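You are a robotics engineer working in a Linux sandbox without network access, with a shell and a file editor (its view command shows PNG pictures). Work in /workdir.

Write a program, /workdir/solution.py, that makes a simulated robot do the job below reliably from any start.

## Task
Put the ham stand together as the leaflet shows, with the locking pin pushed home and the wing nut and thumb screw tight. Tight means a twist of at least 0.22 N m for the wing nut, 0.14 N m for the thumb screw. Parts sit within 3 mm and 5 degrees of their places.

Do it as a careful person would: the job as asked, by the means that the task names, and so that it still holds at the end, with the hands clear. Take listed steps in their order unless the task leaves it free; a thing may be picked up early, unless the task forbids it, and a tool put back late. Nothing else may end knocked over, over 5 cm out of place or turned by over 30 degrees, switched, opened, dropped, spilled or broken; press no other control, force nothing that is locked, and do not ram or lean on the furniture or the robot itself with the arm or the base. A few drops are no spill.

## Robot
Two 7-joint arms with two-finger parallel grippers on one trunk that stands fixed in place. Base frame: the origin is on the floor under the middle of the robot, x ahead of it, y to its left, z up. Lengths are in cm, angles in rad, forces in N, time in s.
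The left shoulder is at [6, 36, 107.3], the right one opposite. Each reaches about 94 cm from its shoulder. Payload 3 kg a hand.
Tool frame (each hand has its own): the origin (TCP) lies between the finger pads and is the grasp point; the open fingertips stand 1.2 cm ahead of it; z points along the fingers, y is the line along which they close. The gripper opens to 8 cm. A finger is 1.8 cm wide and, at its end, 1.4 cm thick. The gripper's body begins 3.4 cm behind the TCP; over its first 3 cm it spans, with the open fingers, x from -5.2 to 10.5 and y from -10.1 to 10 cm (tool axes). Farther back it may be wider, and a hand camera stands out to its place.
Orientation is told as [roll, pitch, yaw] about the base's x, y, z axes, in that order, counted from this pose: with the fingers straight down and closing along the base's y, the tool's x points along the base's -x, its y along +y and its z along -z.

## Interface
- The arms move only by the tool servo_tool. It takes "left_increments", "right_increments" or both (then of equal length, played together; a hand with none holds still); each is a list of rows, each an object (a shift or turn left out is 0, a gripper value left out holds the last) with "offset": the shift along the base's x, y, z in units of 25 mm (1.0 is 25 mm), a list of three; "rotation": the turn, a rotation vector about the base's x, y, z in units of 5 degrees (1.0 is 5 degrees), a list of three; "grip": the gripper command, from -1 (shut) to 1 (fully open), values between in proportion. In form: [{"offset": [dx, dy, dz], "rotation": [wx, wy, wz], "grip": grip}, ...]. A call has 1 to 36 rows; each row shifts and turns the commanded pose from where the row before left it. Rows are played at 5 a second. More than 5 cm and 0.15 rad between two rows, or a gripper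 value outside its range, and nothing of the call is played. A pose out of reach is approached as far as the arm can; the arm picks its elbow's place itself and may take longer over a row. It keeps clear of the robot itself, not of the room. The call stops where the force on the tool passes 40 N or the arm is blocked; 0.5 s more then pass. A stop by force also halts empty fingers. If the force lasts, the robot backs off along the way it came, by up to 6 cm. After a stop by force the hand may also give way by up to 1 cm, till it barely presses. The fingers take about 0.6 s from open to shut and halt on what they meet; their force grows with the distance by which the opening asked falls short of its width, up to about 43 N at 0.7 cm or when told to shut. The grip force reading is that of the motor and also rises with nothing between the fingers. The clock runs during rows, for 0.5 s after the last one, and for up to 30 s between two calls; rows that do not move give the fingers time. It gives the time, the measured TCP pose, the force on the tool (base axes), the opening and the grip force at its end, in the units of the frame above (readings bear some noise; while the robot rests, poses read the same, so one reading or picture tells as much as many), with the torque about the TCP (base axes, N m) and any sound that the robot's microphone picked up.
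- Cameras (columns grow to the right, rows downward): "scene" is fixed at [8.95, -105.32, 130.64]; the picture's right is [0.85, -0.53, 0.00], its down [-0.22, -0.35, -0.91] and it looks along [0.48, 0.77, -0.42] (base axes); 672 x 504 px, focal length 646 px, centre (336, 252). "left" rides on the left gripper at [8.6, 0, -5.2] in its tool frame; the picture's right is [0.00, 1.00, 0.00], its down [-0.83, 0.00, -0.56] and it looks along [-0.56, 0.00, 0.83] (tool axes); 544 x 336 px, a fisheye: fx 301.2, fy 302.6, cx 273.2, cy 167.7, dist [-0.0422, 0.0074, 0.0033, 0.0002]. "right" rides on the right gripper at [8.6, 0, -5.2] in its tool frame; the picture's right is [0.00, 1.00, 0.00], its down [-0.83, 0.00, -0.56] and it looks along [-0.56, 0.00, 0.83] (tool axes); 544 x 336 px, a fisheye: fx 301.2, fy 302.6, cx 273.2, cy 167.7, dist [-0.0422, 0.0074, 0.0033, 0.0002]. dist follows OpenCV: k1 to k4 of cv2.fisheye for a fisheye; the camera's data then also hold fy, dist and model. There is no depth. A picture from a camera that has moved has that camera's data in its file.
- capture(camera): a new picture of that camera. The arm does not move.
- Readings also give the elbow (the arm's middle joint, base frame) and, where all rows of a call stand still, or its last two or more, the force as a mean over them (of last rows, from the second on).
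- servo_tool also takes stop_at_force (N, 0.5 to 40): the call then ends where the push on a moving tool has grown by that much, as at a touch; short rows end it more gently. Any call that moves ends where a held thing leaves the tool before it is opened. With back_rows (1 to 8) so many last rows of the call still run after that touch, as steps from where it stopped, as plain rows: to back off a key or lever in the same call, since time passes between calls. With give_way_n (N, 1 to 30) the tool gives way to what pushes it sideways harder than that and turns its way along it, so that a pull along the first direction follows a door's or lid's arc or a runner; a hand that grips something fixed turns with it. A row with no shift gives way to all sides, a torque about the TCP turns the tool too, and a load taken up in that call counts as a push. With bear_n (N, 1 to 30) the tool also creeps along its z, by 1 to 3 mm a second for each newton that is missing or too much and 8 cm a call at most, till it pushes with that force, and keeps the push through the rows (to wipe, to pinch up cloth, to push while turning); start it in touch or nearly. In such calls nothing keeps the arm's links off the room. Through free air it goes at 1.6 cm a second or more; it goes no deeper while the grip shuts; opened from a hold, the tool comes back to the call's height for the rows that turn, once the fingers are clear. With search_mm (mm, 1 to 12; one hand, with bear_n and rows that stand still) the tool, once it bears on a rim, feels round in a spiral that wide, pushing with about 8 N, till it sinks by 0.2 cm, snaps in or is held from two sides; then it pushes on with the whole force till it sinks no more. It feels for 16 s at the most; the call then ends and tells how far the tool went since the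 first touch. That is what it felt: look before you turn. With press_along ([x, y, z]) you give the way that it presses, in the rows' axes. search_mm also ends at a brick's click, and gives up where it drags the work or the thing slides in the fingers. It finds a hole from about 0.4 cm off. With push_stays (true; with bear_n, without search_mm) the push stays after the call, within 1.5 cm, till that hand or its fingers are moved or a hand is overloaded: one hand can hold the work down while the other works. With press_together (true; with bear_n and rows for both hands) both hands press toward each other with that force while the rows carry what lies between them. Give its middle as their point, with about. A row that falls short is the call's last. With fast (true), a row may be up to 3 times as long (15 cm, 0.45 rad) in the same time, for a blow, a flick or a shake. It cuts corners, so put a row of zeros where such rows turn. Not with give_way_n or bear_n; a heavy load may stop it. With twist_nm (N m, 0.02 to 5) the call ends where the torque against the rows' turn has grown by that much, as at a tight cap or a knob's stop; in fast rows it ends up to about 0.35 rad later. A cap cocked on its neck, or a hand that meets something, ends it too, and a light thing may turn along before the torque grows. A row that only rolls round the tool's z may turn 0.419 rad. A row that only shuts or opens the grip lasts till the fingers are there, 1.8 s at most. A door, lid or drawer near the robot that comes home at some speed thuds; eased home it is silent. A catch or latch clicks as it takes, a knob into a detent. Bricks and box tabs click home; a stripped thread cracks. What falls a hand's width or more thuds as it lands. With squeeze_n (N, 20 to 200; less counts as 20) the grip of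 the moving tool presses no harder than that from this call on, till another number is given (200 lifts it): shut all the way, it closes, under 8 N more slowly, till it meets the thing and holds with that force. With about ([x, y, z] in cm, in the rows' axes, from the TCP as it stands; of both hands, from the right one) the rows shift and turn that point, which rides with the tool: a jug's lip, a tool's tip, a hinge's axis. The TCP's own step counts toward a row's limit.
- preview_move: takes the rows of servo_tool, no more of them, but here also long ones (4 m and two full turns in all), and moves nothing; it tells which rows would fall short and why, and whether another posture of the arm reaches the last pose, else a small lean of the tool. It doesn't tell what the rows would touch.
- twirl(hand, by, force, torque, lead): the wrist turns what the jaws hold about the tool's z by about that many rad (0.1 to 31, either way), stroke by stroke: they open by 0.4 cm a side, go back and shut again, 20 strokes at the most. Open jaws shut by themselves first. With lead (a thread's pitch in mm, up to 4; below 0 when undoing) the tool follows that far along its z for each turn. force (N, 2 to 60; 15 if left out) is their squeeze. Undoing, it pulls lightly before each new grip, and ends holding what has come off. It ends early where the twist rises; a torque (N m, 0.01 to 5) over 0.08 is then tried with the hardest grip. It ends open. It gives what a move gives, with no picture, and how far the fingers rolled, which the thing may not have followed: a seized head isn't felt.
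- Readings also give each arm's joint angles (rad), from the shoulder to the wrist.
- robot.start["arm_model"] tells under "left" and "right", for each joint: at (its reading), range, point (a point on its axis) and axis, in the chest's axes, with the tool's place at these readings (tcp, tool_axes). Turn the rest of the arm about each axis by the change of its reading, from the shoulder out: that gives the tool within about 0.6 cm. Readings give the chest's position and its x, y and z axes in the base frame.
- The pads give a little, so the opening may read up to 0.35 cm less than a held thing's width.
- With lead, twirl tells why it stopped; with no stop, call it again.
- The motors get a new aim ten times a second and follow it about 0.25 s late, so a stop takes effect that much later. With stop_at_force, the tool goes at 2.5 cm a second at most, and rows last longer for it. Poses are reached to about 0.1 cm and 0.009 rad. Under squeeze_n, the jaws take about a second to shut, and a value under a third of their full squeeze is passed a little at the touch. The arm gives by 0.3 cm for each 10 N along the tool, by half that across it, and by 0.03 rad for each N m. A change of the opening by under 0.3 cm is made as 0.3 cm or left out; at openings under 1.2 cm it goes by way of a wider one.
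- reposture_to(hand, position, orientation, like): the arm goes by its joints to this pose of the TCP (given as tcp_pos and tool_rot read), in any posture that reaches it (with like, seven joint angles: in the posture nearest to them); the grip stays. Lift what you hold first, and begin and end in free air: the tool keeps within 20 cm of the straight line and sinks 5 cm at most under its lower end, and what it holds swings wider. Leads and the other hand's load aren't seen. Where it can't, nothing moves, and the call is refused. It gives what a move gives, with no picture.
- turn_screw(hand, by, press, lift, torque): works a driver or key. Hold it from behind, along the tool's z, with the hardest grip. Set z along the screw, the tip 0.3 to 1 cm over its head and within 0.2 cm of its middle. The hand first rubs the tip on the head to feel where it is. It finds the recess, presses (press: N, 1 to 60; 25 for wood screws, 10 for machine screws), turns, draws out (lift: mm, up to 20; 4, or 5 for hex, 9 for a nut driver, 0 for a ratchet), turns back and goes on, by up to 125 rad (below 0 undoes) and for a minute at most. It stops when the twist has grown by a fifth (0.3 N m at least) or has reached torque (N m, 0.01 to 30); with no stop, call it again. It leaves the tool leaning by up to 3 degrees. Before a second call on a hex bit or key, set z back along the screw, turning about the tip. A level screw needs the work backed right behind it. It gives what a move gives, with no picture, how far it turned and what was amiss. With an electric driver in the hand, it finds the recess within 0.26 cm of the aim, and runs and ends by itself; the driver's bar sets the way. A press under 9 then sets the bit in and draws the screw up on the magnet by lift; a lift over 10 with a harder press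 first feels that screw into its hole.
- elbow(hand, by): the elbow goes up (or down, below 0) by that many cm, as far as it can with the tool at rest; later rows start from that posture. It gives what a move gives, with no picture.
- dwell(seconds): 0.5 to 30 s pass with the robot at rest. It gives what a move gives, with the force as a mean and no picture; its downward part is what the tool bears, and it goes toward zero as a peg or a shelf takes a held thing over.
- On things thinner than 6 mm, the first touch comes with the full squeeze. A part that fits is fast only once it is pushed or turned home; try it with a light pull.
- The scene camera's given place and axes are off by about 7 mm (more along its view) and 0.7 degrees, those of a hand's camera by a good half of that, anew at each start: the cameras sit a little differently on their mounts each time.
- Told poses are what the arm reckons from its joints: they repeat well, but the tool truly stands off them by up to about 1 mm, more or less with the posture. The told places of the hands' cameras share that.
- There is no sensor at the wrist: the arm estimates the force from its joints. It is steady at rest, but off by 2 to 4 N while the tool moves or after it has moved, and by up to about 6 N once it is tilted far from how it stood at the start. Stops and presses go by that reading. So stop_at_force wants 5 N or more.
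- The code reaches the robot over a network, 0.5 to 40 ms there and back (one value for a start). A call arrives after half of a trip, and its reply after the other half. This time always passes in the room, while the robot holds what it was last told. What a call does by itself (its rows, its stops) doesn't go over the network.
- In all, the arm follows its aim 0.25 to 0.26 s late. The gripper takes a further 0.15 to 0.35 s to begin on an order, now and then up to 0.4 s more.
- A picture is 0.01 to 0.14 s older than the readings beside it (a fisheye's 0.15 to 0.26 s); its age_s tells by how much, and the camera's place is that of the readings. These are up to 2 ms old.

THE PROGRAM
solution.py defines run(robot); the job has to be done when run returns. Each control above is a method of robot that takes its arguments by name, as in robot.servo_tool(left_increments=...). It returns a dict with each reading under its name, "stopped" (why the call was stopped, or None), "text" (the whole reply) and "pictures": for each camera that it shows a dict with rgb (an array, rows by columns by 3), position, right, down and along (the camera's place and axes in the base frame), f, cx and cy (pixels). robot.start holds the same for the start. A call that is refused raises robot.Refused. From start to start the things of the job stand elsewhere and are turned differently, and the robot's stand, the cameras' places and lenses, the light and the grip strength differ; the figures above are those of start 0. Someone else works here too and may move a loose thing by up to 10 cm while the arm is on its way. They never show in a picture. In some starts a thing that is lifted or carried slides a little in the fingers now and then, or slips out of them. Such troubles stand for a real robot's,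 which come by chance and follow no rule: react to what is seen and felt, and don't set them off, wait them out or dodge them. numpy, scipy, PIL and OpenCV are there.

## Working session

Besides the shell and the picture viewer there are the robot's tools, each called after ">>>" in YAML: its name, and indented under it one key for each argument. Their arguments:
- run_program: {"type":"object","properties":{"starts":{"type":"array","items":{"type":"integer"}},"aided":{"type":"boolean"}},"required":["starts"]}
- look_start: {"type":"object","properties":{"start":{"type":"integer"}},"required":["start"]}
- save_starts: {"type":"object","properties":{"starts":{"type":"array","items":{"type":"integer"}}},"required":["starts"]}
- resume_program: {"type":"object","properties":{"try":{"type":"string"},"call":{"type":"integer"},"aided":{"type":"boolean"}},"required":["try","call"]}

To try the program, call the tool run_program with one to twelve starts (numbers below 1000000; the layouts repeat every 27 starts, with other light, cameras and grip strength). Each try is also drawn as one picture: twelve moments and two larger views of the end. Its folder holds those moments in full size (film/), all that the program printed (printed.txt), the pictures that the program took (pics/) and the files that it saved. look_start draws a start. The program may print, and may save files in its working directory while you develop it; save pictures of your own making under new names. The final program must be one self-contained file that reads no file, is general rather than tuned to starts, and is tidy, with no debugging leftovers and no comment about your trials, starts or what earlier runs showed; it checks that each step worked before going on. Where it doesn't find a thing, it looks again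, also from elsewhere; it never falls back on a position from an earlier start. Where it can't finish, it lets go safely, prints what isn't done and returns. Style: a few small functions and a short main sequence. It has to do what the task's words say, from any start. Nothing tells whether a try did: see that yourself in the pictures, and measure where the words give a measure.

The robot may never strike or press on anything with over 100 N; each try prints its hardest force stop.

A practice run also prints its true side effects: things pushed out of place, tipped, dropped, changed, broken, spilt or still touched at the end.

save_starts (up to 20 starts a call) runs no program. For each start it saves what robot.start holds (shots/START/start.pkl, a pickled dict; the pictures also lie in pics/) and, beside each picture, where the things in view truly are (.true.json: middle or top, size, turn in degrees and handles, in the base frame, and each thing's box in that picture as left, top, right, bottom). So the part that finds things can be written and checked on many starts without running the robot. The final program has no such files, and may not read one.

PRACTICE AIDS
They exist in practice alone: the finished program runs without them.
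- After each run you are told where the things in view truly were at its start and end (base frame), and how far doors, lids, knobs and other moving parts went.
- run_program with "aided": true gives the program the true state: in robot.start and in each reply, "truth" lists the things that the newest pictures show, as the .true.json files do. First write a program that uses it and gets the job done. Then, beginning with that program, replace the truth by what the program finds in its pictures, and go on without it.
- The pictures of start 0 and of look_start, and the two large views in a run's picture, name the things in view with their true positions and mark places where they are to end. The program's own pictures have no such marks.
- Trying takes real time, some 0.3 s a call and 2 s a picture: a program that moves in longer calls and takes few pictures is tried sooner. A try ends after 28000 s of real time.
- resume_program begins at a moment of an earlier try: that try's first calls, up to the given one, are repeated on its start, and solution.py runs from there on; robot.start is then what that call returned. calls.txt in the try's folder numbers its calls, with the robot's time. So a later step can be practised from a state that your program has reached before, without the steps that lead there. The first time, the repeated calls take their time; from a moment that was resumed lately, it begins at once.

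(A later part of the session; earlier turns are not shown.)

```bash
cd /workdir; cat src/f_bench.py
```

```text
# ---------------------------------------------------------------- the bench

TABLE = 80.
DOWN = turn(Y, 180)


def on_top(cm=.3, degrees=3.):
    return spread((cm, cm, .03), (.1, .1, degrees))


def in_place(thing):
    """The spread of something that should have stayed where it was seen."""
    return spread((.1, .1, .04), .4) if thing.name in LEAFLET else on_top(.1, .4)


def in_hand(arm, loose=1.):
    small = loose * (arm.held.shape.radius < 3)
    return spread((.15 * loose, .03, .1 * loose), (.5 + 3 * small, 3 * (loose + small), 1 + small), arm.tool)


class Bench:
    """The two arms and all that is known to stand before them."""

    def __init__(self, robot):
        self.arms = [Arm(robot, side) for side in ('left', 'right')]
        self.things, self.known, self.done, self.missing = {}, {}, [], []
        self.rounds, self.first = itertools.count(), None

    def to_do(self):
        return [name for name in LEAFLET if name not in self.done]

    def other(self, arm):
        return self.arms[arm is self.arms[0]]

    def fences(self, part=None):
        """The table, and the room to keep out of: behind and beside the work, and where a missing part may be."""
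        board, base = self.first = self.first or (self.things['board'].pose, self.things['base'].pose)
        back, end = 14.7, carry(inv(board), base[:3, 3])[0] + 23.4 + 8 * abs(board[:3, 1] @ base[:3, 0])
        if part:
            back = max(back, carry(inv(board) @ part.pose, part.shape.corners)[:, 1].max() + 1.5)
        bodies = [box(-80, 120, -45, 80, -30, 0), box(-60, 100, 40, 80, 0, 50), box(-60, -25, -12, 80, 0, 21),
                  prism(0, -60, 100, (back, 0), (back, 3.8), (back + 1.7, 5.4), (80, 5.4), (80, 0)),
                  prism(0, end, 120, (-14, 0), (0, 26.7), (80, 26.7), (80, 0))]
        if self.missing:
            bodies.append(box(-24, 22, -16, 20, 0, 1.4 + max(LEAFLET[name][0].high[2] for name in self.missing)))
        return [Thing('fence', Solid([body]), board) for body in bodies]

    def obstacles(self, arm=None, part=None):
        """All that is in an arm's way, but for the part it works on."""
        things = [thing for thing in self.things.values() if thing is not part and not (arm and thing is arm.held)]
        return things + self.fences(part or arm and arm.held) + ([self.other(arm).body()] if arm else [])

    def travel(self, arm, to):
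        arm.travel(to, self.obstacles(arm))

    def approach(self, arm, to, **options):
        """A straight move to a pose near by, if the arm has room there."""
        if arm.room(arm.chain.solve(to[None], arm.joints, pull=0)[0], self.obstacles(arm), to[None])[0] < -.4:
            raise Trouble('the %s arm has no room' % arm.side)
        arm.move(to, **options)

    def park(self, arm):
        rest = shift(40, -45 * arm.chain.mirror, 114) @ DOWN
        if apart(arm.tool, rest)[0] > 2:
            self.travel(arm, rest)

    def measure(self, loose, views, least=UNSEEN + .02):
        """Fits things to pictures and tells how well each agrees; one that scores too little keeps its pose."""
        others, poses = list(self.things.values()), [thing.pose for thing in loose]
        for thing in loose:
            rough_fit(thing, loose[thing], views, others)
        scores = fit(loose, views, others)
        for thing, score, before in zip(loose, scores, poses):
            thing.pose = thing.pose if score >= least else before
        for arm in self.arms:
            if arm.held in loose:
                arm.hold = inv(arm.tool) @ arm.held.pose
        return scores

    def look(self, arm, point, distance, unlike=()):
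        """Takes a picture of a point from a free place, unlike the places of some earlier pictures."""
        if not self.other(arm).held:
            self.park(self.other(arm))
        turns = [turn(Z, yaw) @ turn(Y, -pitch) @ DOWN for yaw in range(0, 360, 20) for pitch in (-30, -15, 0, 15, 30)]
        aims = [np.array((0, -.1, 1)) * distance * k for k in (1, 1.2, 1.4)]
        tools = np.array([shift(*point - carry(at @ arm.mount, aim)) @ at for at in turns for aim in aims])
        eyes, things = (tools @ arm.mount)[:, :3, 3], self.obstacles(arm)
        q, costs = arm.chain.solve(tools)
        costs += .3 * abs(q - arm.joints).sum(1) + 3 * (1 - unit(eyes - point)[:, 2]) + 4 * np.linalg.norm(eyes - point, axis=1) / distance
        for view in unlike:
            costs += 2 * np.exp(-(np.array([apart(view.tool, at)[1] for at in tools]) / 50) ** 2)
            costs += 2 * np.exp(-(np.linalg.norm(eyes - view.camera[:3, 3], axis=1) / (.4 * distance)) ** 2)
        costs[arm.room(q, things, tools) < 2.5] = np.inf
        costs[clearance(np.linspace(point + 4 * unit(eyes - point), eyes, 30, axis=1), self.things.values()) < .5] = np.inf
        for k in np.argsort(costs)[:np.isfinite(costs).sum()][:20:5]:
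            with contextlib.suppress(NoWay):
                arm.travel(tools[k], things)
                return View(arm)
        raise Trouble('the %s arm finds no place to look from' % arm.side)

    def check(self, arm, thing, loose):
        """Refits a thing from where an arm stands; if it is too faint from there, from farther off."""
        here = arm.tool
        if self.measure({thing: loose}, [View(arm)])[0] < UNSEEN:
            if self.measure({thing: loose}, self.looks(thing.middle, (16 + thing.shape.radius,) * 2, arm))[0] < UNSEEN + .02:
                raise Trouble('the %s is not where it was' % thing.name)
            self.travel(arm, here)

    def looks(self, point, distances, arm=None):
        """Pictures of a point from different sides."""
        views = []
        for distance in distances:
            views.append(self.look(arm or self.arms[int(point[1] < 0)], point, distance, views))
        return views


def place_of(bench, part):
    _, receiver, place = LEAFLET[part.name]
    return bench.things[receiver].pose @ place


def offset(bench, part):
    """How far a part is out of its place along its way in and across it, and by how many degrees it is turned."""
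    off, kind = inv(place_of(bench, part)) @ part.pose, part.shape
    if kind.fold == ROUND or kind is NUT:
        off = off @ turn(Z, -heading(off))
    return off[2, 3], np.hypot(*off[:2, 3]), min(apart(off, like)[1] for like in turns(kind.fold))


def seated(bench, part, out=0.):
    """Whether a part is in its place, or no farther than so much from it on its way in."""
    height, aside, angle = offset(bench, part)
    return -.3 < height < .25 + out and aside < .25 + out / 10 and angle < 4 + np.degrees(.1 / part.shape.radius) + 4 * out


# ---------------------------------------------------------------- finding things

def grid(centre, reach, step):
    """Spots on the table round a point."""
    spots = np.mgrid[-reach:reach:step, -reach:reach:step, :1].reshape(3, -1).T + (step / 2, step / 2, 0)
    return spots[np.linalg.norm(spots, axis=1) < reach] + (*centre[:2], TABLE)


def resting_spots(bench, centre, reach, step):
    """Where a part may rest near a point: on the table, on the board or the base, or on the crockery behind them."""
    spots, tops = grid(centre, reach, step), [bench.things['board'], bench.things['base']]
    outside = [(abs(carry(inv(top.pose), spots)[:, :2]) - top.shape.high[:2]).max(1) for top in tops]
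    back = carry(inv(tops[0].pose), spots)[:, 1]
    levels = [(0, (np.min(outside, 0) > -1.5) & (back > -16.5)), (1.4, outside[0] < 1.5), (2.8, outside[1] < 1.5), (3.7, back > 18)]
    return np.vstack([spots[where] + height * Z for height, where in levels])


def guesses(bench, thing, poses, spots, step, views):
    """Poses of a thing that the pictures speak for, each after its score; the best comes first."""
    others, found = [other for other in bench.things.values() if other is not thing], []
    for view in views:
        view.discount(others)
    for thing.pose in search(thing.shape, poses, spots, step, views, 6):
        score, = bench.measure({thing: spread(.7 * step, np.degrees(step / thing.shape.radius))}, views, 0)
        if clearance(carry(thing.pose, thing.shape.corners)[None], others)[0] > -.5:
            found.append((score, thing.pose))
    for view in views:
        view.discount([])
    return sorted(found, key=lambda guess: -guess[0])


def calibrate(bench, views):
    """Fits the cameras' mounts along with all that has been found."""
    loose = {thing: spread(.1, 1) if thing.name in LEAFLET else on_top(.5, 2) for thing in bench.things.values()}
    return fit(loose, views, list(loose), (14, 10, 7, 5, 3, 2, 1.5, 1.5)[4 * (len(loose) > 2):], calibrate=True)


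def find_tops(bench, old):
    """Finds the board and the base, first from afar, and tells the pictures that it took."""
    table = Thing('table', Solid([box(48, 150, -100, 100, 0, TABLE + 24)]), np.eye(4))
    aside = 3 * np.sin(2 * next(bench.rounds))
    for arm in bench.arms:
        arm.travel(shift(44, aside - 24 * arm.chain.mirror, TABLE + 40) @ DOWN, [table, bench.other(arm).body(), *old.values()])
    views, found = [View(arm) for arm in bench.arms], {}
    for name, shape, yaws in (('board', BOARD, range(-135, -44, 3)), ('base', BASE, range(0, 360, 3))):
        top = Thing(name, shape, None)
        best = guesses(bench, top, [turn(Z, yaw) for yaw in yaws], grid((70, 0), 42, 1.2), 1.2, views)
        if not best or best[0][0] < FAINT:
            raise Trouble('the %s is not in sight' % name)
        top.pose = flat(best[0][1], TABLE)
        found[name] = top
    bench.things.update(found)
    for name in bench.done:
        bench.things[name] = Thing(name, old[name].shape, found['base'].pose @ inv(old['base'].pose) @ old[name].pose)
    for arm, top in zip(bench.arms, found.values()):
        views += bench.looks(top.middle, (27,) * 4, arm)
    if calibrate(bench, views)[:2].min() < SEEN:
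        raise Trouble('the board and the base are not clear in the pictures')
    return views


def confirm(bench, part, poses, views):
    """Whether the pictures show a part in one of some likely poses."""
    for part.pose in poses:
        if bench.measure({part: spread((.15, .15, .05), 1.5)}, views)[0] > SEEN + .04:
            return True
    return False


def scrutinize(bench, part, at, step):
    """Looks closely where a part may be: the best score, its pose and the pictures."""
    kind, part.pose = part.shape, at
    try:
        views = bench.looks(part.middle, (12 + 1.5 * kind.radius,) * 3)
    except Trouble:
        return 0, at, []
    spots = resting_spots(bench, part.middle, 1 + kind.radius / 3, step)
    found = [(bench.measure({part: spread(step, np.degrees(step / kind.radius))}, views, 0)[0], part.pose)]
    found += guesses(bench, part, kind.headings(kind.leans, min(20, np.degrees(step / kind.radius))), spots, step, views)
    return *max(found, key=lambda guess: guess[0]), views


def locate(bench, part, views, last):
    """Finds a part where it was last, or else anywhere; tells the pictures that it took of it."""
    kind, found = part.shape, []
    step = min(1.2, kind.radius / 4.5)
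    tried = [scrutinize(bench, part, at, .8 * step) for at in last]
    spots = resting_spots(bench, carry(bench.things['board'].pose, (10, 4, 0)), 38 + 20 * len(last), step)
    for rest in kind.rests:
        if all(guess[0] < SURE for guess in tried + found):
            found += guesses(bench, part, kind.headings([rest], np.degrees(step / kind.radius)), spots, step, views)
    for _, at in sorted(found, key=lambda guess: -guess[0]):
        if len(tried) < 6 and all(score < SURE and np.linalg.norm(carry(at - other, kind.middle)) > 2 for score, other, _ in tried):
            tried.append(scrutinize(bench, part, at, .8 * step))
    score, part.pose, close = max(tried, key=lambda guess: guess[0], default=(0, None, None))
    if score < (SEEN if kind.radius < 3 else SURE - .02):
        raise Trouble('the %s is not in sight' % part.name)
    return close


def review(bench, views):
    """Looks closely at the newest part of the stand, and strikes off those that are no longer in their places."""
    newest = bench.things[bench.done[-1] if bench.done else 'base']
    views = views + bench.looks(newest.middle, (17, 17), bench.arms[1])
    scores = dict(zip(bench.things, calibrate(bench, views)))
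    for name in list(bench.done):
        if scores[name] < FAINT or not seated(bench, bench.things[name]):
            bench.done.remove(name)
            raise Trouble('the %s is out of its place' % name)


def take_stock(bench, doubted):
    """Finds everything anew; a doubted part is not expected where it was."""
    old, bench.things = bench.known | bench.things, {}
    bench.known, bench.missing = old, sorted(bench.to_do(), key=lambda name: -LEAFLET[name][0].high[2])
    views = find_tops(bench, old)
    board = bench.things['board'].pose
    for name in list(bench.missing):
        part, likely = Thing(name, LEAFLET[name][0], None), [board @ HOLDERS[name]] if name in HOLDERS else []
        if name in old and name != doubted:
            likely += [old[name].pose, board @ inv(old['board'].pose) @ old[name].pose]
        if confirm(bench, part, likely, views[2:]):
            bench.things[name] = part
            bench.missing.remove(name)
    while bench.missing:
        part = Thing(bench.missing[0], LEAFLET[bench.missing[0]][0], None)
        views += locate(bench, part, views[:10], [old[part.name].pose] if part.name in old else [])
        bench.things[bench.missing.pop(0)] = part
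    review(bench, views)
```

```bash
cd /workdir; cat src/g_steps.py
```

```text
# ---------------------------------------------------------------- carrying

def opening(tool, width, things):
    """The opening of the jaws round a width that leaves most room on both sides of the fingers."""
    def tightness(wide):
        rooms = [clearance(carry(tool, hand_points(wide))[None], [thing], far=1.)[0] for thing in things] + [(wide - width) / 2 - .1]
        return np.exp(-np.array(rooms) / .15).sum() - wide / 100

    return min(np.minimum(8, width + np.array([.6, .8, 1.1, 1.5, 2])), key=tightness)


def level(part):
    """Of the like poses of a lying round part, takes the one whose line of closing is level."""
    axis = part.pose[:3, 2]
    if part.shape.fold == ROUND and abs(axis[2]) < .95:
        across = unit(np.cross(Z, axis))
        part.pose = pose(part.pose[:3, 3], np.c_[np.cross(across, axis), across, axis])


def seize(bench, arm, part, grasp):
    """Shuts the jaws on a part, after a look at it from close by."""
    things = bench.obstacles(arm)
    arm.grip(opening(part.pose @ grasp.tool, grasp.width, things))
    arm.travel(part.pose @ grasp.tool @ shift(z=-grasp.back), things)
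    bench.check(arm, part, on_top(.25, np.degrees(.25 / part.shape.radius)))
    tool = part.pose @ grasp.tool
    arm.shunned.append(tool)
    bench.approach(arm, tool @ shift(z=-grasp.back))
    arm.move(tool @ shift(z=-2), step=.7)
    arm.move(tool, step=.5, stop_at_force=10)
    if apart(arm.tool, tool)[0] > .5:
        raise Trouble('the hand met something on its way to the ' + part.name)
    arm.settle(tool)
    arm.grip(0, squeeze_n=200)
    if abs(arm.width + .08 - grasp.width) > .4:
        raise Trouble('the jaws missed the ' + part.name)


def take(bench, leg, part):
    """Takes hold of a part by the grasp of a leg."""
    arm, grasp = leg.arm, leg.grasp
    bench.park(bench.other(arm))
    part.pose = visit(arm, part.shape, leg.source, [grasp], bench.obstacles(arm, part))[1][0]
    seize(bench, arm, part, grasp)
    arm.held, arm.hold, arm.leg = part, inv(arm.tool) @ part.pose, leg._replace(source=Stop(part.pose, LIFT))
    arm.hold[1, 3] -= (arm.hold @ grasp.tool)[1, 3]


def pick(bench, leg, part):
    take(bench, leg, part)
    leg.arm.move(shift(*leg.source.way) @ leg.arm.tool, step=.7)
    bench.measure({part: in_hand(leg.arm)}, [View(leg.arm)])


def withdraw(bench, arm, part):
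    """Opens the jaws and draws the hand back from a part."""
    arm.held = None
    arm.grip(opening(arm.tool, arm.width + .1, bench.obstacles(arm)))
    points = carry(inv(arm.tool) @ part.pose, part.shape.skin)
    arm.move(arm.tool @ shift(z=min(-3.5, points[abs(points[:, 0]) < 2.2, 2].min(initial=0) - 2.5)), step=1)


def align(bench, arm, receiver, place, way):
    """Moves the held part to a way before a place on a receiver, by the look of both; tells that place."""
    part = arm.held
    for loose in (1.2, .5):
        views = [View(arm)]
        steep = max(.1, -views[0].camera[2, 2])
        held, taker = bench.measure({part: in_hand(arm, loose), receiver: steep * in_place(receiver)}, views)
        if held < SEEN:
            bench.measure({part: in_hand(arm, 4)}, views, SURE - .04)
        if taker < FAINT:
            raise Trouble('the %s is not where it was' % receiver.name)
        bench.approach(arm, shift(*way) @ receiver.pose @ place @ inv(arm.hold), step=.5)
    return receiver.pose @ place


def hover(bench, arm, stop, receiver, over):
    """Brings the held part so far over a stop and tells where it is to go."""
    place = inv(receiver.pose) @ visit(arm, arm.held.shape, stop, [arm.leg.grasp], bench.obstacles(arm))[1][0]
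    bench.travel(arm, shift(*stop.way) @ receiver.pose @ place @ inv(arm.hold))
    return align(bench, arm, receiver, place, unit(stop.way) * (over + .3))


def lower(arm, goal, over):
    """Lowers the held part to a pose, feeling round if it lands on a rim."""
    def height():
        return (arm.held.pose - goal)[2, 3]

    arm.settle(shift(z=over + .2) @ goal @ inv(arm.hold))
    if arm.move(shift(z=-.1) @ goal @ inv(arm.hold), step=.2, stop_at_force=6):
        arm.bear(-Z, 5)
        if height() > max(.4, over - .5):
            arm.bear(-Z, 6, rows=2, search_mm=3)
        if height() > .3:
            arm.move(shift(z=-.1 - height()) @ arm.tool, step=.2, stop_at_force=8)
    if height() > .45:
        arm.move(shift(z=over + 1 - height()) @ arm.tool, step=.4)
        raise Trouble('the %s does not go down' % arm.held.name)
    arm.held.pose = goal


def put_down(bench, arm, stop):
    """Leaves the held part at a stop on the board, the base or the table, and sees how it has come to rest."""
    part = arm.held
    top = min((bench.things[name] for name in ('board', 'base')), key=lambda top: clearance(stop.pose[None, None, :3, 3], [top], far=50.))
    over = part.shape.stroke if part.name in HOLDERS and apart(stop.pose, top.pose @ HOLDERS[part.name])[0] < .5 else .3
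    lower(arm, hover(bench, arm, stop, top, over), over)
    withdraw(bench, arm, part)
    if bench.measure({part: spread((.2, .2, .1), np.degrees(.2 / part.shape.radius))}, [View(arm)])[0] < SEEN + .04:
        locate(bench, part, [], [part.pose])


def stops_for(bench, part):
    """Where a part can wait."""
    board, base = bench.things['board'], bench.things['base']
    tops = [(board, [(x, y, 1.4) for x in (-14, -7, 0, 7, 14) for y in (-11, -4, 3)]),
            (base, [(x, y, 2.8) for x in (-18, -8, 0, 8) for y in (-5.6, 5.6)] + [(0, 0, 2.55), (8, 0, 2.8)])]
    holder = [Stop(board.pose @ HOLDERS[part.name], LIFT, 2)] if part.shape in (SCREW, PIN) else []
    return holder + waysides(part.shape, tops, bench.obstacles(None, part))


def move_aside(bench, part, suits):
    """Takes a loose part to a stop far from the base where it suits; tells whether there is one."""
    level(part)
    for stop in sorted(stops_for(bench, part), key=lambda stop: -apart(stop.pose, bench.things['base'].pose)[0]):
        leg = plan(bench.arms, part.shape, Stop(part.pose, LIFT), stop, [], bench.obstacles(None, part))
        if leg.cost < 15 and suits(Thing(part.name, part.shape, stop.pose)):
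            pick(bench, leg, part)
            put_down(bench, leg.arm, stop)
            return True
    return False


def make_room(bench, part, target, leg_for):
    """Moves a loose part away that keeps the hands from a part or from its target."""
    points = np.vstack([carry(at, part.shape.skin) for at in (part.pose, target.pose)])[None]
    loose = [bench.things[name] for name in bench.to_do() if name != part.name]
    for other in sorted(loose, key=lambda other: clearance(points, [other], far=30.))[:3]:
        rest = [thing for thing in bench.obstacles(None, part) if thing is not other]
        if leg_for(rest).arm and move_aside(bench, other, lambda ghost: clearance(points, [ghost], far=9.)[0] > 8 and leg_for(rest + [ghost]).arm):
            return
    raise Trouble('there is no way to grasp the %s and carry it to its place' % part.name)


def fetch(bench, part, target, apt):
    """Gets a part into a hand by a grasp that suits its target, with stops on the way if need be; tells the arm."""
    def leg_for(things):
        return plan(bench.arms, part.shape, Stop(part.pose, LIFT), target, stops_for(bench, part), things, apt)

    for _ in range(5):
        level(part)
        leg = leg_for(bench.obstacles(None, part))
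        if not leg.arm:
            make_room(bench, part, target, leg_for)
            continue
        pick(bench, leg, part)
        if leg.target is target:
            return leg.arm
        put_down(bench, leg.arm, leg.target)
    raise Trouble('the %s gets no nearer to its place' % part.name)
```

```bash
cd /workdir; cat src/h_job.py; cat solution.py; cat dv.py
```

```text
# ---------------------------------------------------------------- the steps

PITCH = .125
TIGHT = .36
STUD = Grasp(shift(-.6, 0, 21.35) @ turn(Z, -90) @ DOWN, .62, 3.5, 0)


def inspect(bench, arm, part, out=0.):
    """Checks by eye that a part is seated; in doubt, from more sides."""
    views, receiver = [View(arm)], bench.things[LEAFLET[part.name][1]]
    while True:
        found, start = [], part.pose
        for part.pose in start @ turns(12)[:6 if part.shape is NUT else 1]:
            loose = spread(.15, np.degrees(.1 / part.shape.radius) * np.array([1, 1, 4 if part.shape is NUT else 1]))
            found.append((bench.measure({part: loose, receiver: on_top(.05, .2)}, views)[0], part.pose))
        score, part.pose = max(found, key=lambda guess: guess[0])
        if score > SEEN and seated(bench, part, out):
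            return
        if len(views) == 3:
            raise Trouble('the %s is not in its place' % part.name)
        views.append(bench.look(arm, part.middle, 14 + part.shape.radius, views))


def target_of(bench, part):
    """The stop at which a part is let go: its place, but the washer falls the last bit down its stud."""
    kind, goal = part.shape, place_of(bench, part)
    return Stop(goal @ shift(z=.35 * (kind is WASHER)), goal[:3, 2] * (kind.stroke + 1.2), 0, 2 * ROUND if kind is NUT else None)


def offer(bench, part, apt=lambda arm, grasp: True, keep_out=()):
    """Brings a part before its place; tells the arm and the place."""
    target = target_of(bench, part)._replace(keep_out=keep_out)
    arm = fetch(bench, part, target, apt)
    return arm, hover(bench, arm, target, bench.things[LEAFLET[part.name][1]], part.shape.stroke)


def like_place(bench, part):
    """The place of a round part on its receiver, turned as the part is."""
    return LEAFLET[part.name][2] @ turn(Z, heading(inv(place_of(bench, part)) @ part.pose))


def stand_in(bench, part):
    """Stands a part in or on the part that takes it."""
    if not seated(bench, part):
        arm, goal = offer(bench, part)
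        lower(arm, goal, part.shape.stroke)
        part.pose = goal @ shift(z=(inv(goal) @ place_of(bench, part))[2, 3])
        withdraw(bench, arm, part)
        inspect(bench, arm, part)


def base_path(bench):
    """Poses by which the base slides to the near edge and turns its socket to the board; none if it stands well."""
    base = bench.things['base'].pose
    board = flat(bench.first[0], base[2, 3])
    (x, y, _), start = carry(inv(board), base[:3, 3]), (heading(inv(board) @ base) + 45) % 360 - 45
    if 'upright' in bench.done or abs(start) < 15 and np.linalg.norm((base @ KEY)[:2, 3] - bench.arms[1].chain.points[0, :2]) < FAR:
        return []
    count = int(max(abs(start) / 2.5, abs(y - NEAR) / .7, abs(x - 40) / .2)) + 2
    return [board @ shift(x + (40 - x) * min(1, 6 * k), y + (NEAR - y) * min(1, k * max(1, abs(start) / 45))) @ turn(Z, start * (1 - k))
            for k in np.linspace(0, 1, count)]


KEY = shift(-13.5, 0, 6.75)
FAR, NEAR = 78., -7.6


def slide_base(bench, path):
    """Slides the base along a path with the right fingers as a key in its socket; the left camera sees how it follows."""
    base, (watcher, arm) = bench.things['base'], bench.arms
    swept = [Thing('base', BASE, at) for at in path[1:]]
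    for part in [bench.things[name] for name in bench.to_do()]:
        if clearance(carry(part.pose, part.shape.skin)[None], swept)[0] < .5 and clearance(carry(part.pose, part.shape.skin)[None], [base])[0] > .3:
            move_aside(bench, part, lambda ghost: clearance(carry(ghost.pose, ghost.shape.skin)[None], swept)[0] > 2)
    hold = key = min((KEY @ turn(Z, yaw) @ DOWN for yaw in (90, -90)), key=lambda key: arm.chain.solve(path @ key)[1].max())
    bench.park(arm)
    bench.travel(watcher, bench.first[0] @ shift(-2, -14, 34) @ DOWN)
    arm.grip(2)
    bench.travel(arm, shift(z=4) @ base.pose @ key)
    bench.check(arm, base, on_top())
    arm.move(shift(z=2) @ base.pose @ key, step=.5)
    try:
        if arm.move(base.pose @ key, step=.3, stop_at_force=8):
            raise Trouble('the fingers do not go into the socket')
        for piece in np.array_split(np.array(path[1:] + path[-1:] * 8), len(path) // 8 + 2):
            stopped = arm.follow(between([arm.tool, *piece @ hold], .7))
            views, found = [View(watcher)], []
            for lag in range(-20, 21, 8):
                base.pose = flat(arm.tool @ inv(KEY @ turn(Z, lag) @ inv(KEY) @ key), base.pose[2, 3])
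                found.append((bench.measure({base: on_top(.7, 3)}, views)[0], base.pose))
            score, base.pose = max(found, key=lambda guess: guess[0])
            if stopped or score < SEEN:
                raise Trouble('the base does not slide')
            hold = flat(inv(base.pose) @ arm.tool @ DOWN, KEY[2, 3]) @ DOWN
        arm.move(base.pose @ key, step=.3)
    finally:
        arm.move(shift(z=4) @ arm.tool, step=.7)


def push_home(bench, arm, pin, tries):
    """Pushes the held pin along its hole, ever harder; where it meets the rim, it tries again a little aside."""
    base, place = bench.things['base'], like_place(bench, pin)
    for aside in tries:
        if aside is not None:
            arm.settle(base.pose @ shift(*aside) @ place @ shift(z=PIN.stroke + .5) @ inv(arm.hold))
        for force in (10, 16, 22, 29):
            arm.bear(-place_of(bench, pin)[:3, 2], force, rows=20 if .5 < offset(bench, pin)[0] < 5 or force == 10 else 8)
        if offset(bench, pin)[0] < 4.5:
            return
    arm.move(base.pose @ place @ shift(z=PIN.stroke + 1.5) @ inv(arm.hold), step=.3)
    raise Trouble('the pin does not go in')


def lock(bench, pin):
    """Pushes the pin home with the left hand while the right one holds the stand down by the upright's stud."""
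    if seated(bench, pin):
        return
    (arm, helper), upright = bench.arms, bench.things['upright']
    keep_out, tries = [helper.body(upright.pose @ STUD.tool)], [0 * X, Z / 4, -Z / 4, X / 4, -X / 4]
    if seated(bench, pin, PIN.stroke - 1):
        level(pin)
        leg = plan([arm], PIN, Stop(pin.pose, Z / 10), Stop(place_of(bench, pin), Z / 10), [], bench.obstacles(None, pin) + keep_out)
        if not leg.arm:
            raise Trouble('there is no way to grasp the pin')
        take(bench, leg, pin)
        tries = [None]
    else:
        offer(bench, pin, lambda hand, _: hand is arm, keep_out)
    seize(bench, helper, upright, STUD)
    helper.bear(-Z, 26, rows=10, push_stays=True)
    push_home(bench, arm, pin, tries)
    withdraw(bench, arm, pin)
    withdraw(bench, helper, upright)
    inspect(bench, helper, pin)


def turning_room(bench, part, reach, counts):
    """The arm that can best turn a part from above, its tool's pose on the seat as a stroke begins, and the stroke in degrees."""
    tools, options = np.array([shift(z=reach) @ turn(Z, -yaw) @ DOWN for yaw in range(0, 360, 10)]), []
    for arm in bench.arms:
        widths = np.full(len(tools), part.shape.grasps[0].width + .7)
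        costs = tool_costs(arm, place_of(bench, part) @ tools, widths, Z * part.shape.stroke, bench.obstacles(None, part))
        for first, count in itertools.product(range(len(tools)), counts):
            options.append((np.roll(costs, -first)[:count + 1].max() + 25 / count, arm, tools[first], 10 * count))
    cost, *best = min(options, key=lambda option: option[0])
    if np.isinf(cost):
        raise Trouble('no hand has room to turn the ' + part.name)
    return best


def straddle(bench, arm, part, first, width):
    """Brings the open jaws round a part that stands on its thread, in line with that."""
    def tool(above=0.):
        return place_of(bench, part) @ shift(z=max(0, offset(bench, part)[0]) + above) @ first

    receiver = bench.things[LEAFLET[part.name][1]]
    bench.park(bench.other(arm))
    arm.grip(width)
    bench.travel(arm, tool(3))
    bench.check(arm, receiver, in_place(receiver))
    bench.approach(arm, tool(), step=.7)
    return tool


def stroke(arm, arc, pace, idle):
    """Grips and turns through an arc, in small steps once the twist rises; tells whether it got tight."""
    start, twists, before = arm.tool, [0, 0], [jaws(0)]
    for _ in range(30):
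        left, rising = arc - (heading(inv(start) @ arm.tool) + 30) % 360 + 30, twists[-1] > TIGHT / 2
        if left < 4 or min(twists[-2:]) > TIGHT:
            break
        if arm.roll(min(left, 4 if rising else arc), pace, before, squeeze_n=34, twist_nm=TIGHT) or rising:
            twists.append(arm.twist(2) - np.median(idle))
        before = []
    return min(twists[-2:]) > TIGHT


def spin_on(bench, nut):
    """Sets the wing nut on the stud and turns it down, stroke by stroke, till it is tight."""
    if not seated(bench, nut, NUT.stroke - .2):
        arm, goal = offer(bench, nut)
        arm.settle(goal @ shift(z=NUT.stroke + .2) @ inv(arm.hold))
        arm.bear(-Z, 5, rows=10)
        withdraw(bench, arm, nut)
        inspect(bench, arm, nut, NUT.stroke - .2)
    (arm, first, arc), idle, width = turning_room(bench, nut, 1.7, (6, 8, 10)), [], NUT.grasps[0].width + 1.5
    tool = straddle(bench, arm, nut, first, width)
    for count in range(round(360 * (offset(bench, nut)[0] / PITCH + 3) / arc * 1.3)):
        idle.append(arm.twist(1 if count else 4))
        if stroke(arm, arc, 20 if offset(bench, nut)[0] > .3 else 7, idle):
            withdraw(bench, arm, nut)
            return inspect(bench, arm, nut)
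        turned = (heading(inv(tool()) @ arm.tool) + 30) % 360 - 30
        nut.pose = nut.pose @ shift(z=-min(PITCH * turned / 360, offset(bench, nut)[0]))
        arm.roll(-turned, 22, [jaws(width)], [row_for(arm.tool @ turn(Z, -turned), tool())])
    raise Trouble('the wing nut does not get tight')


def start_thread(bench, arm, screw):
    """Turns the held screw into its boss as far as the wrist goes; tells whether it then stands a light pull."""
    def turned(degrees):
        axis = place_of(bench, screw)
        return [axis @ turn(Z, -k) @ inv(axis) @ arm.tool for k in np.linspace(0, degrees, int(abs(degrees) / 8) + 2)[1:]]

    arm.follow(turned(arm.wrist_room()[0]))
    goal = align(bench, arm, bench.things['collar'], like_place(bench, screw), Z * (SCREW.stroke + .3))
    arm.settle(goal @ shift(z=SCREW.stroke + .2) @ inv(arm.hold))
    arm.bear(-Z, 6, rows=8)
    arm.follow(turned(min(280, arm.wrist_room()[1])), bear_n=6, press_along=[0, 0, -1])
    return arm.move(shift(z=.8) @ arm.tool, step=.1, stop_at_force=12)


def drive_in(bench, screw):
    """Starts the thumb screw in the collar and turns it down till it is tight."""
    if not seated(bench, screw, SCREW.stroke - .2):
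        arm, _ = offer(bench, screw, lambda arm, grasp: grasp.tool[2, 2] < -.99)
        if not any(start_thread(bench, arm, screw) for _ in range(4)):
            raise Trouble('the thumb screw does not take')
        withdraw(bench, arm, screw)
        inspect(bench, arm, screw, SCREW.stroke - .2)
    arm, first, _ = turning_room(bench, screw, 3.75, (20,))
    straddle(bench, arm, screw, first @ turn(Z, 100), 4.2)
    for _ in range(12):
        reply = arm.note(arm.robot.twirl(hand=arm.side, by=31, force=20, torque=.3, lead=10 * PITCH))
        if 'twist' in reply['text']:
            break
    screw.pose = place_of(bench, screw)
    withdraw(bench, arm, screw)
    inspect(bench, arm, screw)


STEPS = {PIN: lock, NUT: spin_on, SCREW: drive_in}


# ---------------------------------------------------------------- the job

ATTEMPTS = 5


def shed(bench, arm):
    """Puts what a hand holds back where it was, or else down at a free stop, or else just down."""
    part, grasp = arm.held, arm.leg.grasp._replace(tool=inv(arm.hold))
    arm.leg = arm.leg._replace(grasp=grasp)
    stops = (stop for stop in [arm.leg.source] + stops_for(bench, part)
             if visit(arm, part.shape, stop, [grasp], bench.obstacles(arm))[0][0] < np.inf)
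    for stop in itertools.islice(stops, 3):
        with contextlib.suppress(Trouble):
            put_down(bench, arm, stop)
        if not arm.held:
            return
    with contextlib.suppress(NoWay):
        bench.travel(arm, shift(*LIFT) @ arm.leg.source.pose @ inv(arm.hold))
    arm.move(shift(z=TABLE - carry(part.pose, part.shape.corners)[:, 2].min()) @ arm.tool, step=.3, stop_at_force=6)


def let_go(bench):
    """After trouble: frees the hands and draws them back."""
    for arm in sorted(bench.arms, key=lambda arm: bool(arm.held)):
        with contextlib.suppress(Trouble, arm.robot.Refused):
            if arm.held:
                shed(bench, arm)
        arm.held = None
        if arm.tool[2, 3] < TABLE + 34:
            arm.grip(opening(arm.tool, arm.width, bench.known.values()))
            arm.move(arm.tool @ shift(z=-3.5), step=.7, stop_at_force=15)


def install(bench, name):
    STEPS.get(LEAFLET[name][0], stand_in)(bench, bench.things[name])
    bench.done.append(name)
    for arm in bench.arms:
        arm.shunned.clear()


def work(bench, doubted):
    """Looks at everything and does what is left; tells whether nothing was."""
    take_stock(bench, doubted)
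    left, path = bench.to_do(), base_path(bench)
    if path:
        slide_base(bench, path)
    else:
        for name in left:
            install(bench, name)
    return not left


def run(robot):
    bench, rounds, doubted = Bench(robot), collections.Counter(), None
    while rounds[len(bench.done)] < ATTEMPTS:
        rounds[len(bench.done)] += 1
        try:
            if work(bench, doubted):
                break
            doubted = None
        except (Trouble, robot.Refused) as trouble:
            print('Trouble:', trouble)
            doubted = next(iter(bench.to_do()), None)
            let_go(bench)
    for arm in bench.arms:
        with contextlib.suppress(Trouble, KeyError):
            bench.park(arm)
    print('Not done: ' + ', '.join(bench.to_do()) if bench.to_do() else 'The ham stand is together.')
import sys; sys.path.insert(0,'/workdir')
from dv import *
@go
def run(robot):
    s=whichstart(); b=restore(robot,'029_start%d'%s,{0:68,1:67,2:77,10:86}[s])
    if s in(1,2):
        try: core.FAR=0; core.slide_base(b,base_path(b)); both('base',b.things['base'].pose[:3,3].round(1),heading(b.things['base'].pose))
        except Trouble as e: both(e); core.let_go(b); return
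    if s!=2:
        for n in {0:['upright','pin','collar','thumb screw'],1:['upright','pin','collar','washer'],10:['upright','collar','thumb screw']}[s]:
            try: core.install(b,n)
            except Trouble as e: both(n,e); core.let_go(b)
    for a in b.arms: b.park(a)
"dev only: runs core.run with a trace file, snapshots and a picture log"
from harness import *
import harness,builtins
TR=open('trace.txt','w',buffering=1); T0=time.time()
def tr(*a):
    r=CUR.get('robot'); builtins.print('%4d %4.0f %4.0f'%(r.n,r.last.get('clock',0),time.time()-T0) if r else '',*a,file=TR)
harness.print=tr
def both(*a): tr(*a); builtins.print(CUR['robot'].n,*a)
core.print=both
def wrap(o,name,pre=None,post=None):
    f=getattr(o,name)
    def g(*a,**k):
        x=pre(*a,**k) if pre else None
        r=f(*a,**k)
        if post: post(r,x,*a,**k)
        return r
    setattr(o,name,g)
def terr(t):
    c=[np.array(x['centre']) for x in CUR['robot'].last.get('truth') or [] if NAMES.get(x['name']) and NAMES[x['name']] in t.name]
    return str(min((t.middle-x for x in c),key=np.linalg.norm).round(1)) if c else ''
def fmt(g): return '%s %s'%(g[:3].round(2),np.degrees(g[3:]).round(1))
def postm(r,x,bench,loose,views,*a):
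    if sys._getframe(2).f_code.co_name not in('guesses','confirm'):
        for t,sc,b in zip(loose,r,x): tr('    fit@%s v%d %s %.2f d%s e%s'%(sys._getframe(2).f_code.co_name,len(LOG)-1,t.name,sc,fmt(gap(b@shift(*t.shape.middle),t.pose@shift(*t.shape.middle))),terr(t)))
wrap(Bench,'measure',lambda b,loose,*a,**k:[t.pose for t in loose],postm)
wrap(Bench,'__init__',lambda b,r:CUR.update(bench=b))
def prepick(bench,leg,part): tr('  pick',part.name,leg.arm.side,'cost %.1f w%.2f'%(leg.cost,leg.grasp.width),'at',leg.grasp.tool[:3,3].round(2),'z',leg.grasp.tool[:3,2].round(2),'to',leg.target.pose[:3,3].round())
wrap(core,'pick',prepick,lambda r,x,b,leg,p:tr('   held',leg.arm.width,'tilt %.0f'%np.degrees(np.arccos(-leg.arm.tool[2,2].clip(-1,1)))))
wrap(core,'lower',None,lambda r,x,arm,goal,over:tr('   lowered',fmt(gap(goal,arm.held.pose))))
def postbear(r,x,arm,*a,**k): tr('   bear',arm.side,a[1],k.get('search_mm',''),fmt(gap(x,arm.tool)),[r[s+'_contact_force'] for s in('left','right') if s+'_contact_force' in r and (s==arm.side or CUR.get('tag')=='pin')],np.round(offset(CUR['bench'],arm.held),2) if arm.held else '')
wrap(Arm,'bear',lambda arm,*a,**k:arm.tool,postbear)
wrap(Arm,'twist',None,lambda r,x,arm,n:n>1 and tr('   twist',n,round(r,2),arm.width))
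wrap(core,'stroke',lambda arm,*a:arm.tool,lambda r,x,arm,arc,pace,idle:tr('   stroke %.0f of %d idle %.2f w%.2f'%(apart(x,arm.tool)[1],arc,np.median(idle),arm.width),CUR['robot'].last[arm.side+'_contact_force'],r))
wrap(core,'inspect',None,lambda r,x,b,arm,p,*a:tr('   inspected',np.round(offset(b,p),2)))
wrap(core,'start_thread',None,lambda r,x,b,arm,p:tr('   thread',r,np.round(offset(b,p),2),CUR['robot'].last[arm.side+'_contact_force']))
wrap(core,'take_stock',lambda *a:tr('stock',a[1:]),lambda r,x,b,*a:snap(CUR['robot'],b,'stock'))
wrap(core,'scrutinize',None,lambda r,x,b,p,*a:tr('   close',p.name,round(r[0],2),r[1][:3,3].round(1)))
wrap(core,'calibrate',None,lambda r,x,b,v:tr('   cal',r.round(2),' '.join(t.name[:3]+terr(t) for t in b.things.values())))
wrap(core,'let_go',lambda b:(tr('   at',' '.join('%s:%d'%(f.name,f.lineno) for f in traceback.extract_tb(sys.exc_info()[2]) if f.name!='g')),snap(CUR['robot'],b,'trouble')))
def preinstall(b,name): CUR.update(tag=name); tr('INSTALL',name)
def postinstall(r,x,b,name): snap(CUR['robot'],b,name)
wrap(core,'install',preinstall,postinstall)
def restore(robot,run,n):
    "the stock of an earlier try of the same start"
    b=unsnap(robot,run,n); robot.n=0; CUR['bench']=b; b.known=dict(b.things)
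    for a in b.arms: a.note(robot.start)
    return b
def go(f):
    def run(robot):
        CUR['robot']=robot=Robot(robot)
        try: f(robot)
        except Exception: both(traceback.format_exc()[-900:])
        finally: pickle.dump(LOG,open('log.pkl','wb')); both('clock %.0f real %.0f'%(robot.last.get('clock',0),time.time()-T0))
    return run
```

```bash
cd /workdir; ls runs/031_start2 runs/031_start2/film runs/031_start2/pics | head -80; cat runs/031_start2/trace.txt | cut -c1-170; cat harness.py
```

```text
runs/031_start2:
calls.txt
film
film.png
log.pkl
pics
printed.txt
snap27.pkl
solution.py
trace.txt

runs/031_start2/film:
00_0s.png
01_8s.png
02_8s.png
03_18s.png
04_25s.png
05_31s.png
06_31s.png
07_37s.png
08_43s.png
09_50s.png
10_50s.png
11_53s.png

runs/031_start2/pics:
000_left.json
000_left.png
000_right.json
000_right.png
000_scene.json
000_scene.png
008_right.json
008_right.png
014_left.json
014_left.png
018_left.json
018_left.png
021_left.json
021_left.png
025_left.json
025_left.png
028_left.json
028_left.png
032_left.json
032_left.png
   6   19   19     fit@check v0 base 0.46 d[-0.04 -0.08  0.01] [-0. -0.  0.] e[-0. -0.  0.]
  11   26   29     fit@slide_base v1 base 0.25 d[0. 0. 0.] [0. 0. 0.] e[-3.5  0.3  0. ]
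  11   26   29     fit@slide_base v1 base 0.51 d[ 1.64 -0.03  0.  ] [ 0.  -0.1 -5.4] e[-0.   0.2  0. ]
  11   26   29     fit@slide_base v1 base 0.51 d[-0.21  0.26 -0.02] [-0.  -0.   2.5] e[-0.   0.2 -0. ]
  11   26   29     fit@slide_base v1 base 0.28 d[0. 0. 0.] [0. 0. 0.] e[ 2.  -0.6 -0. ]
  11   26   29     fit@slide_base v1 base 0.22 d[0. 0. 0.] [0. 0. 0.] e[ 3.7 -1.5 -0. ]
  11   26   29     fit@slide_base v1 base 0.23 d[0. 0. 0.] [0. 0. 0.] e[ 5.2 -2.5 -0. ]
  14   31   37     fit@slide_base v2 base 0.47 d[ 1.59 -0.9   0.01] [ 0.1 -0.1 -7. ] e[ 0.  -0.1  0. ]
  14   31   37     fit@slide_base v2 base 0.47 d[-0.08 -0.01  0.01] [-0.1 -0.1  0.9] e[ 0.  -0.1  0. ]
  14   31   37     fit@slide_base v2 base 0.47 d[-1.61  1.12  0.02] [ 0.  -0.1  9. ] e[ 0. -0.  0.]
  14   31   37     fit@slide_base v2 base 0.23 d[0. 0. 0.] [0. 0. 0.] e[ 3.  -2.5  0. ]
  14   31   37     fit@slide_base v2 base 0.24 d[0. 0. 0.] [0. 0. 0.] e[ 4.2 -4.   0. ]
  14   31   37     fit@slide_base v2 base 0.23 d[0. 0. 0.] [0. 0. 0.] e[ 5.1 -5.6  0. ]
  17   35   43     fit@slide_base v3 base 0.47 d[ 0.5  -0.17  0.02] [-0.1 -0.  -3.9] e[-0.1  0.5  0.1]
  17   35   43     fit@slide_base v3 base 0.46 d[-0.63  1.34  0.  ] [-0.   0.   4.1] e[-0.1  0.5  0.1]
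  17   35   43     fit@slide_base v3 base 0.25 d[0. 0. 0.] [0. 0. 0.] e[ 1.4 -2.5  0.1]
  17   35   43     fit@slide_base v3 base 0.25 d[0. 0. 0.] [0. 0. 0.] e[ 2.1 -4.3  0.1]
  17   35   43     fit@slide_base v3 base 0.23 d[0. 0. 0.] [0. 0. 0.] e[ 2.5 -6.1  0.1]
  17   35   43     fit@slide_base v3 base 0.26 d[0. 0. 0.] [0. 0. 0.] e[ 2.6 -8.   0.1]
  20   38   48     fit@slide_base v4 base 0.47 d[ 0.25 -0.2  -0.02] [ 0.  -0.1 -3.9] e[0.1 0.5 0.2]
  20   38   48     fit@slide_base v4 base 0.47 d[-0.13  1.66  0.01] [ 0.1 -0.   4. ] e[0.1 0.6 0.2]
  20   38   48     fit@slide_base v4 base 0.27 d[0. 0. 0.] [0. 0. 0.] e[ 0.3 -3.   0.2]
  20   38   48     fit@slide_base v4 base 0.26 d[0. 0. 0.] [0. 0. 0.] e[ 0.2 -4.9  0.2]
  20   38   48     fit@slide_base v4 base 0.24 d[0. 0. 0.] [0. 0. 0.] e[-0.2 -6.7  0.2]
  20   38   49     fit@slide_base v4 base 0.26 d[0. 0. 0.] [0. 0. 0.] e[-0.9 -8.5  0.2]
  23   42   54     fit@slide_base v5 base 0.47 d[ 0.1  -0.25 -0.05] [ 0.1  0.1 -4. ] e[0.1 0.5 0.2]
  23   42   54     fit@slide_base v5 base 0.47 d[ 0.25  1.61 -0.01] [ 0.2 -0.2  4.4] e[0.1 0.4 0.2]
  23   42   54     fit@slide_base v5 base 0.24 d[0. 0. 0.] [0. 0. 0.] e[-0.6 -3.   0.2]
  23   42   54     fit@slide_base v5 base 0.24 d[0. 0. 0.] [0. 0. 0.] e[-1.2 -4.8  0.2]
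  23   42   54     fit@slide_base v5 base 0.23 d[0. 0. 0.] [0. 0. 0.] e[-2.1 -6.4  0.2]
  23   42   54     fit@slide_base v5 base 0.23 d[0. 0. 0.] [0. 0. 0.] e[-3.3 -7.9  0.2]
  24   43   57    [24 servo_tool] stopped in row 5 (right hand): the force on the tool passed its limit at 40 N (the readings are from after the stop); the commanded pose
  26   44   59     fit@slide_base v6 base 0.48 d[-0.11 -0.36  0.01] [ 0.1  0.1 -4. ] e[0.  0.4 0.2]
  26   44   59     fit@slide_base v6 base 0.48 d[0.31 1.5  0.02] [ 0.1 -0.   4.1] e[0.  0.5 0.2]
  26   44   59     fit@slide_base v6 base 0.24 d[0. 0. 0.] [0. 0. 0.] e[-0.9 -2.8  0.2]
  26   44   59     fit@slide_base v6 base 0.23 d[0. 0. 0.] [0. 0. 0.] e[-1.9 -4.5  0.2]
  26   44   59     fit@slide_base v6 base 0.21 d[0. 0. 0.] [0. 0. 0.] e[-3.  -6.   0.2]
  26   44   59     fit@slide_base v6 base 0.21 d[0. 0. 0.] [0. 0. 0.] e[-4.3 -7.3  0.2]
  27   47   62 the base does not slide
  27   47   62    at run:7 slide_base:1425
  27   47   62 == snap 27 trouble
  31   53   67 clock 53 real 67
"dev only: logging, snapshots and truth seeds"
import sys,os,pickle,io,time,traceback,glob
sys.path.insert(0,'/workdir')
import core
from core import *
from lay import NAMES,SH,truepose,layout
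np.set_printoptions(precision=3,suppress=True,linewidth=200)
SHAPES={k:v for k,v in vars(core).items() if isinstance(v,Solid)}
class Robot:
    def __init__(s,r): s.r=r; s.start=r.start; s.Refused=r.Refused; s.n=0; s.truth={}; s.texts=[]; s.up(r.start)
    def up(s,r):
        for t in r.get('truth',[]) or []: s.truth[t['name'],round(t['centre'][1]/4) if 'block' in t['name'] else 0]=t
        s.last={**s.__dict__.get("last",{}),**r}
    def __getattr__(s,k):
        f=getattr(s.r,k)
        def g(**kw):
            r=f(**kw); s.n+=1; s.up(r)
            ex=[l for l in r['text'].split('\n') if l.strip() and 'joints allow' not in l and not l.startswith(('left_','right_','chest','clock','head','stops so far'))]
            ex=[l.replace("the commanded pose now lies on the row's line, as far along as the tool got","").replace("the force on the tool changed by as much as was asked","force") for l in ex]
            if ex and k not in('capture','preview_move'): print('   [%d %s] %s'%(s.n,k,' | '.join(ex)[:400]))
            return r
        return g
def dumps(o):
    f=io.BytesIO(); p=pickle.Pickler(f); ids={id(v):k for k,v in SHAPES.items()}
    p.persistent_id=lambda x:'robot' if isinstance(x,Robot) else ids.get(id(x)); p.dump(o); return f.getvalue()
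def loads(b,robot=None):
    u=pickle.Unpickler(io.BytesIO(b)); u.persistent_load=lambda k:robot if k=='robot' else SHAPES[k]; return u.load()
LOG=[]; CUR={}
_init=View.__init__
def init(s,arm):
    _init(s,arm); b=CUR.get('bench')
    LOG.append(dict(n=arm.robot.n,side=arm.side,lens=s.lens,tool=s.tool,width=arm.width,mount=arm.mount,held=arm.held and arm.held.name,tag=CUR.get('tag'),things={k:t.pose for k,t in b.things.items()} if b else {},truth=list(arm.robot.truth.values())))
    s.log=LOG[-1]
View.__init__=init
_fit=core.fit
def fit2(loose,views,others,*a,**kw):
    r=_fit(loose,views,others,*a,**kw)
    for v in views:
        if hasattr(v,'log'): v.log.setdefault('fits',{}).update({t.name:(t.pose,float(x)) for t,x in zip(loose,r)}); v.log['mount']=v.arm.mount
    return r
core.fit=fit2
def snap(robot,o,tag=''):
    open('snap%d.pkl'%robot.n,'wb').write(dumps(o)); print('== snap',robot.n,tag)
def unsnap(robot,run,n):
    robot.n=n; return loads(open(sorted(glob.glob('/workdir/runs/%s*/snap%d.pkl'%(run,n)),key=len)[0],'rb').read(),robot)
def main(go):
    def run(robot):
        t=time.time()
        try: go(Robot(robot))
        except Exception: print(traceback.format_exc()[-900:])
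        finally: pickle.dump(LOG,open('log.pkl','wb')); print('real %.0fs'%(time.time()-t))
    return run
def seed(bench,s):
    bench.things=layout(s%27)
    for t in bench.things.values():
        if getattr(t.shape,'fold',1)==ROUND and abs(t.pose[2,2])<.95:
            z=t.pose[:3,2]; y=unit(np.cross(Z,z)); t.pose[:3,:3]=np.c_[np.cross(y,z),y,z]
def whichstart(): return int(os.getcwd().split('start')[-1].split('_')[0])
class Offline(View):
    def __init__(s,l,arm=None):
        s.lens,s.tool,s.error,s.log=l['lens'],l['tool'],np.zeros(6),l
        s.arm=arm or type('A',(),dict(mount=l['mount'],side=l['side']))()
        s.blinds=[Thing('finger',FINGER_SOLID,s.tool@f) for f in fingers(l['width'])]
        s.image=cv2.GaussianBlur(255*(s.lens['rgb'].astype(np.float32)/255)**1.5,(0,0),.7); s.size=np.array(s.image.shape[1::-1]); s.discount([])
def things_of(l,fitted=True):
    T={k:Thing(k,SH[k],p) for k,p in l['things'].items()}
    if fitted:
        for k,(p,_) in l.get('fits',{}).items():
            if k in SH: T[k]=Thing(k,SH[k],p)
    return T
def picture(v,things,others=(),size=520,crop=None,gamma=.7,pad=15,label='',dots=True):
    from PIL import Image,ImageDraw
    uv=[v.outline(t,others)[1] for t in things]; lo,hi=np.zeros(2,int),v.size
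    if crop is not None:
        c=np.vstack([v.pixels(carry(t.pose,t.shape.corners)) if isinstance(t,Thing) else v.pixels(np.array(t)) for t in crop]); lo=np.clip(c.min(0)-pad,0,v.size-20).astype(int); hi=np.clip(c.max(0)+pad,lo+20,v.size).astype(int)
    k=size/max(hi-lo); a=(255*(v.lens['rgb'][lo[1]:hi[1],lo[0]:hi[0]]/255.)**gamma).astype(np.uint8)
    im=Image.fromarray(a).resize((int((hi[0]-lo[0])*k),int((hi[1]-lo[1])*k)),Image.BICUBIC); d=ImageDraw.Draw(im)
    if dots:
      for u,col in zip(uv,itertools.cycle([(0,255,0),(255,0,255),(0,255,255),(255,255,0)])):
        for x,y in (u-lo+.5)*k: d.rectangle([x-.5,y-.5,x+.5,y+.5],fill=col)
    d.text((2,2),label,fill=(255,0,0)); return im
def tile(ims,f='/tmp/a.png',width=1600):
    from PIL import Image
    x=y=h=0; pos=[]
    for im in ims:
        if x+im.width>width: x=0;y+=h+2;h=0
        pos.append((x,y)); x+=im.width+2; h=max(h,im.height)
    W=Image.new('RGB',(width,y+h))
    for im,p in zip(ims,pos): W.paste(im,p)
    W.save(f)
def getlog(run): return pickle.load(open(sorted(glob.glob('/workdir/runs/%s*/log.pkl'%run),key=len)[0],'rb'))
```

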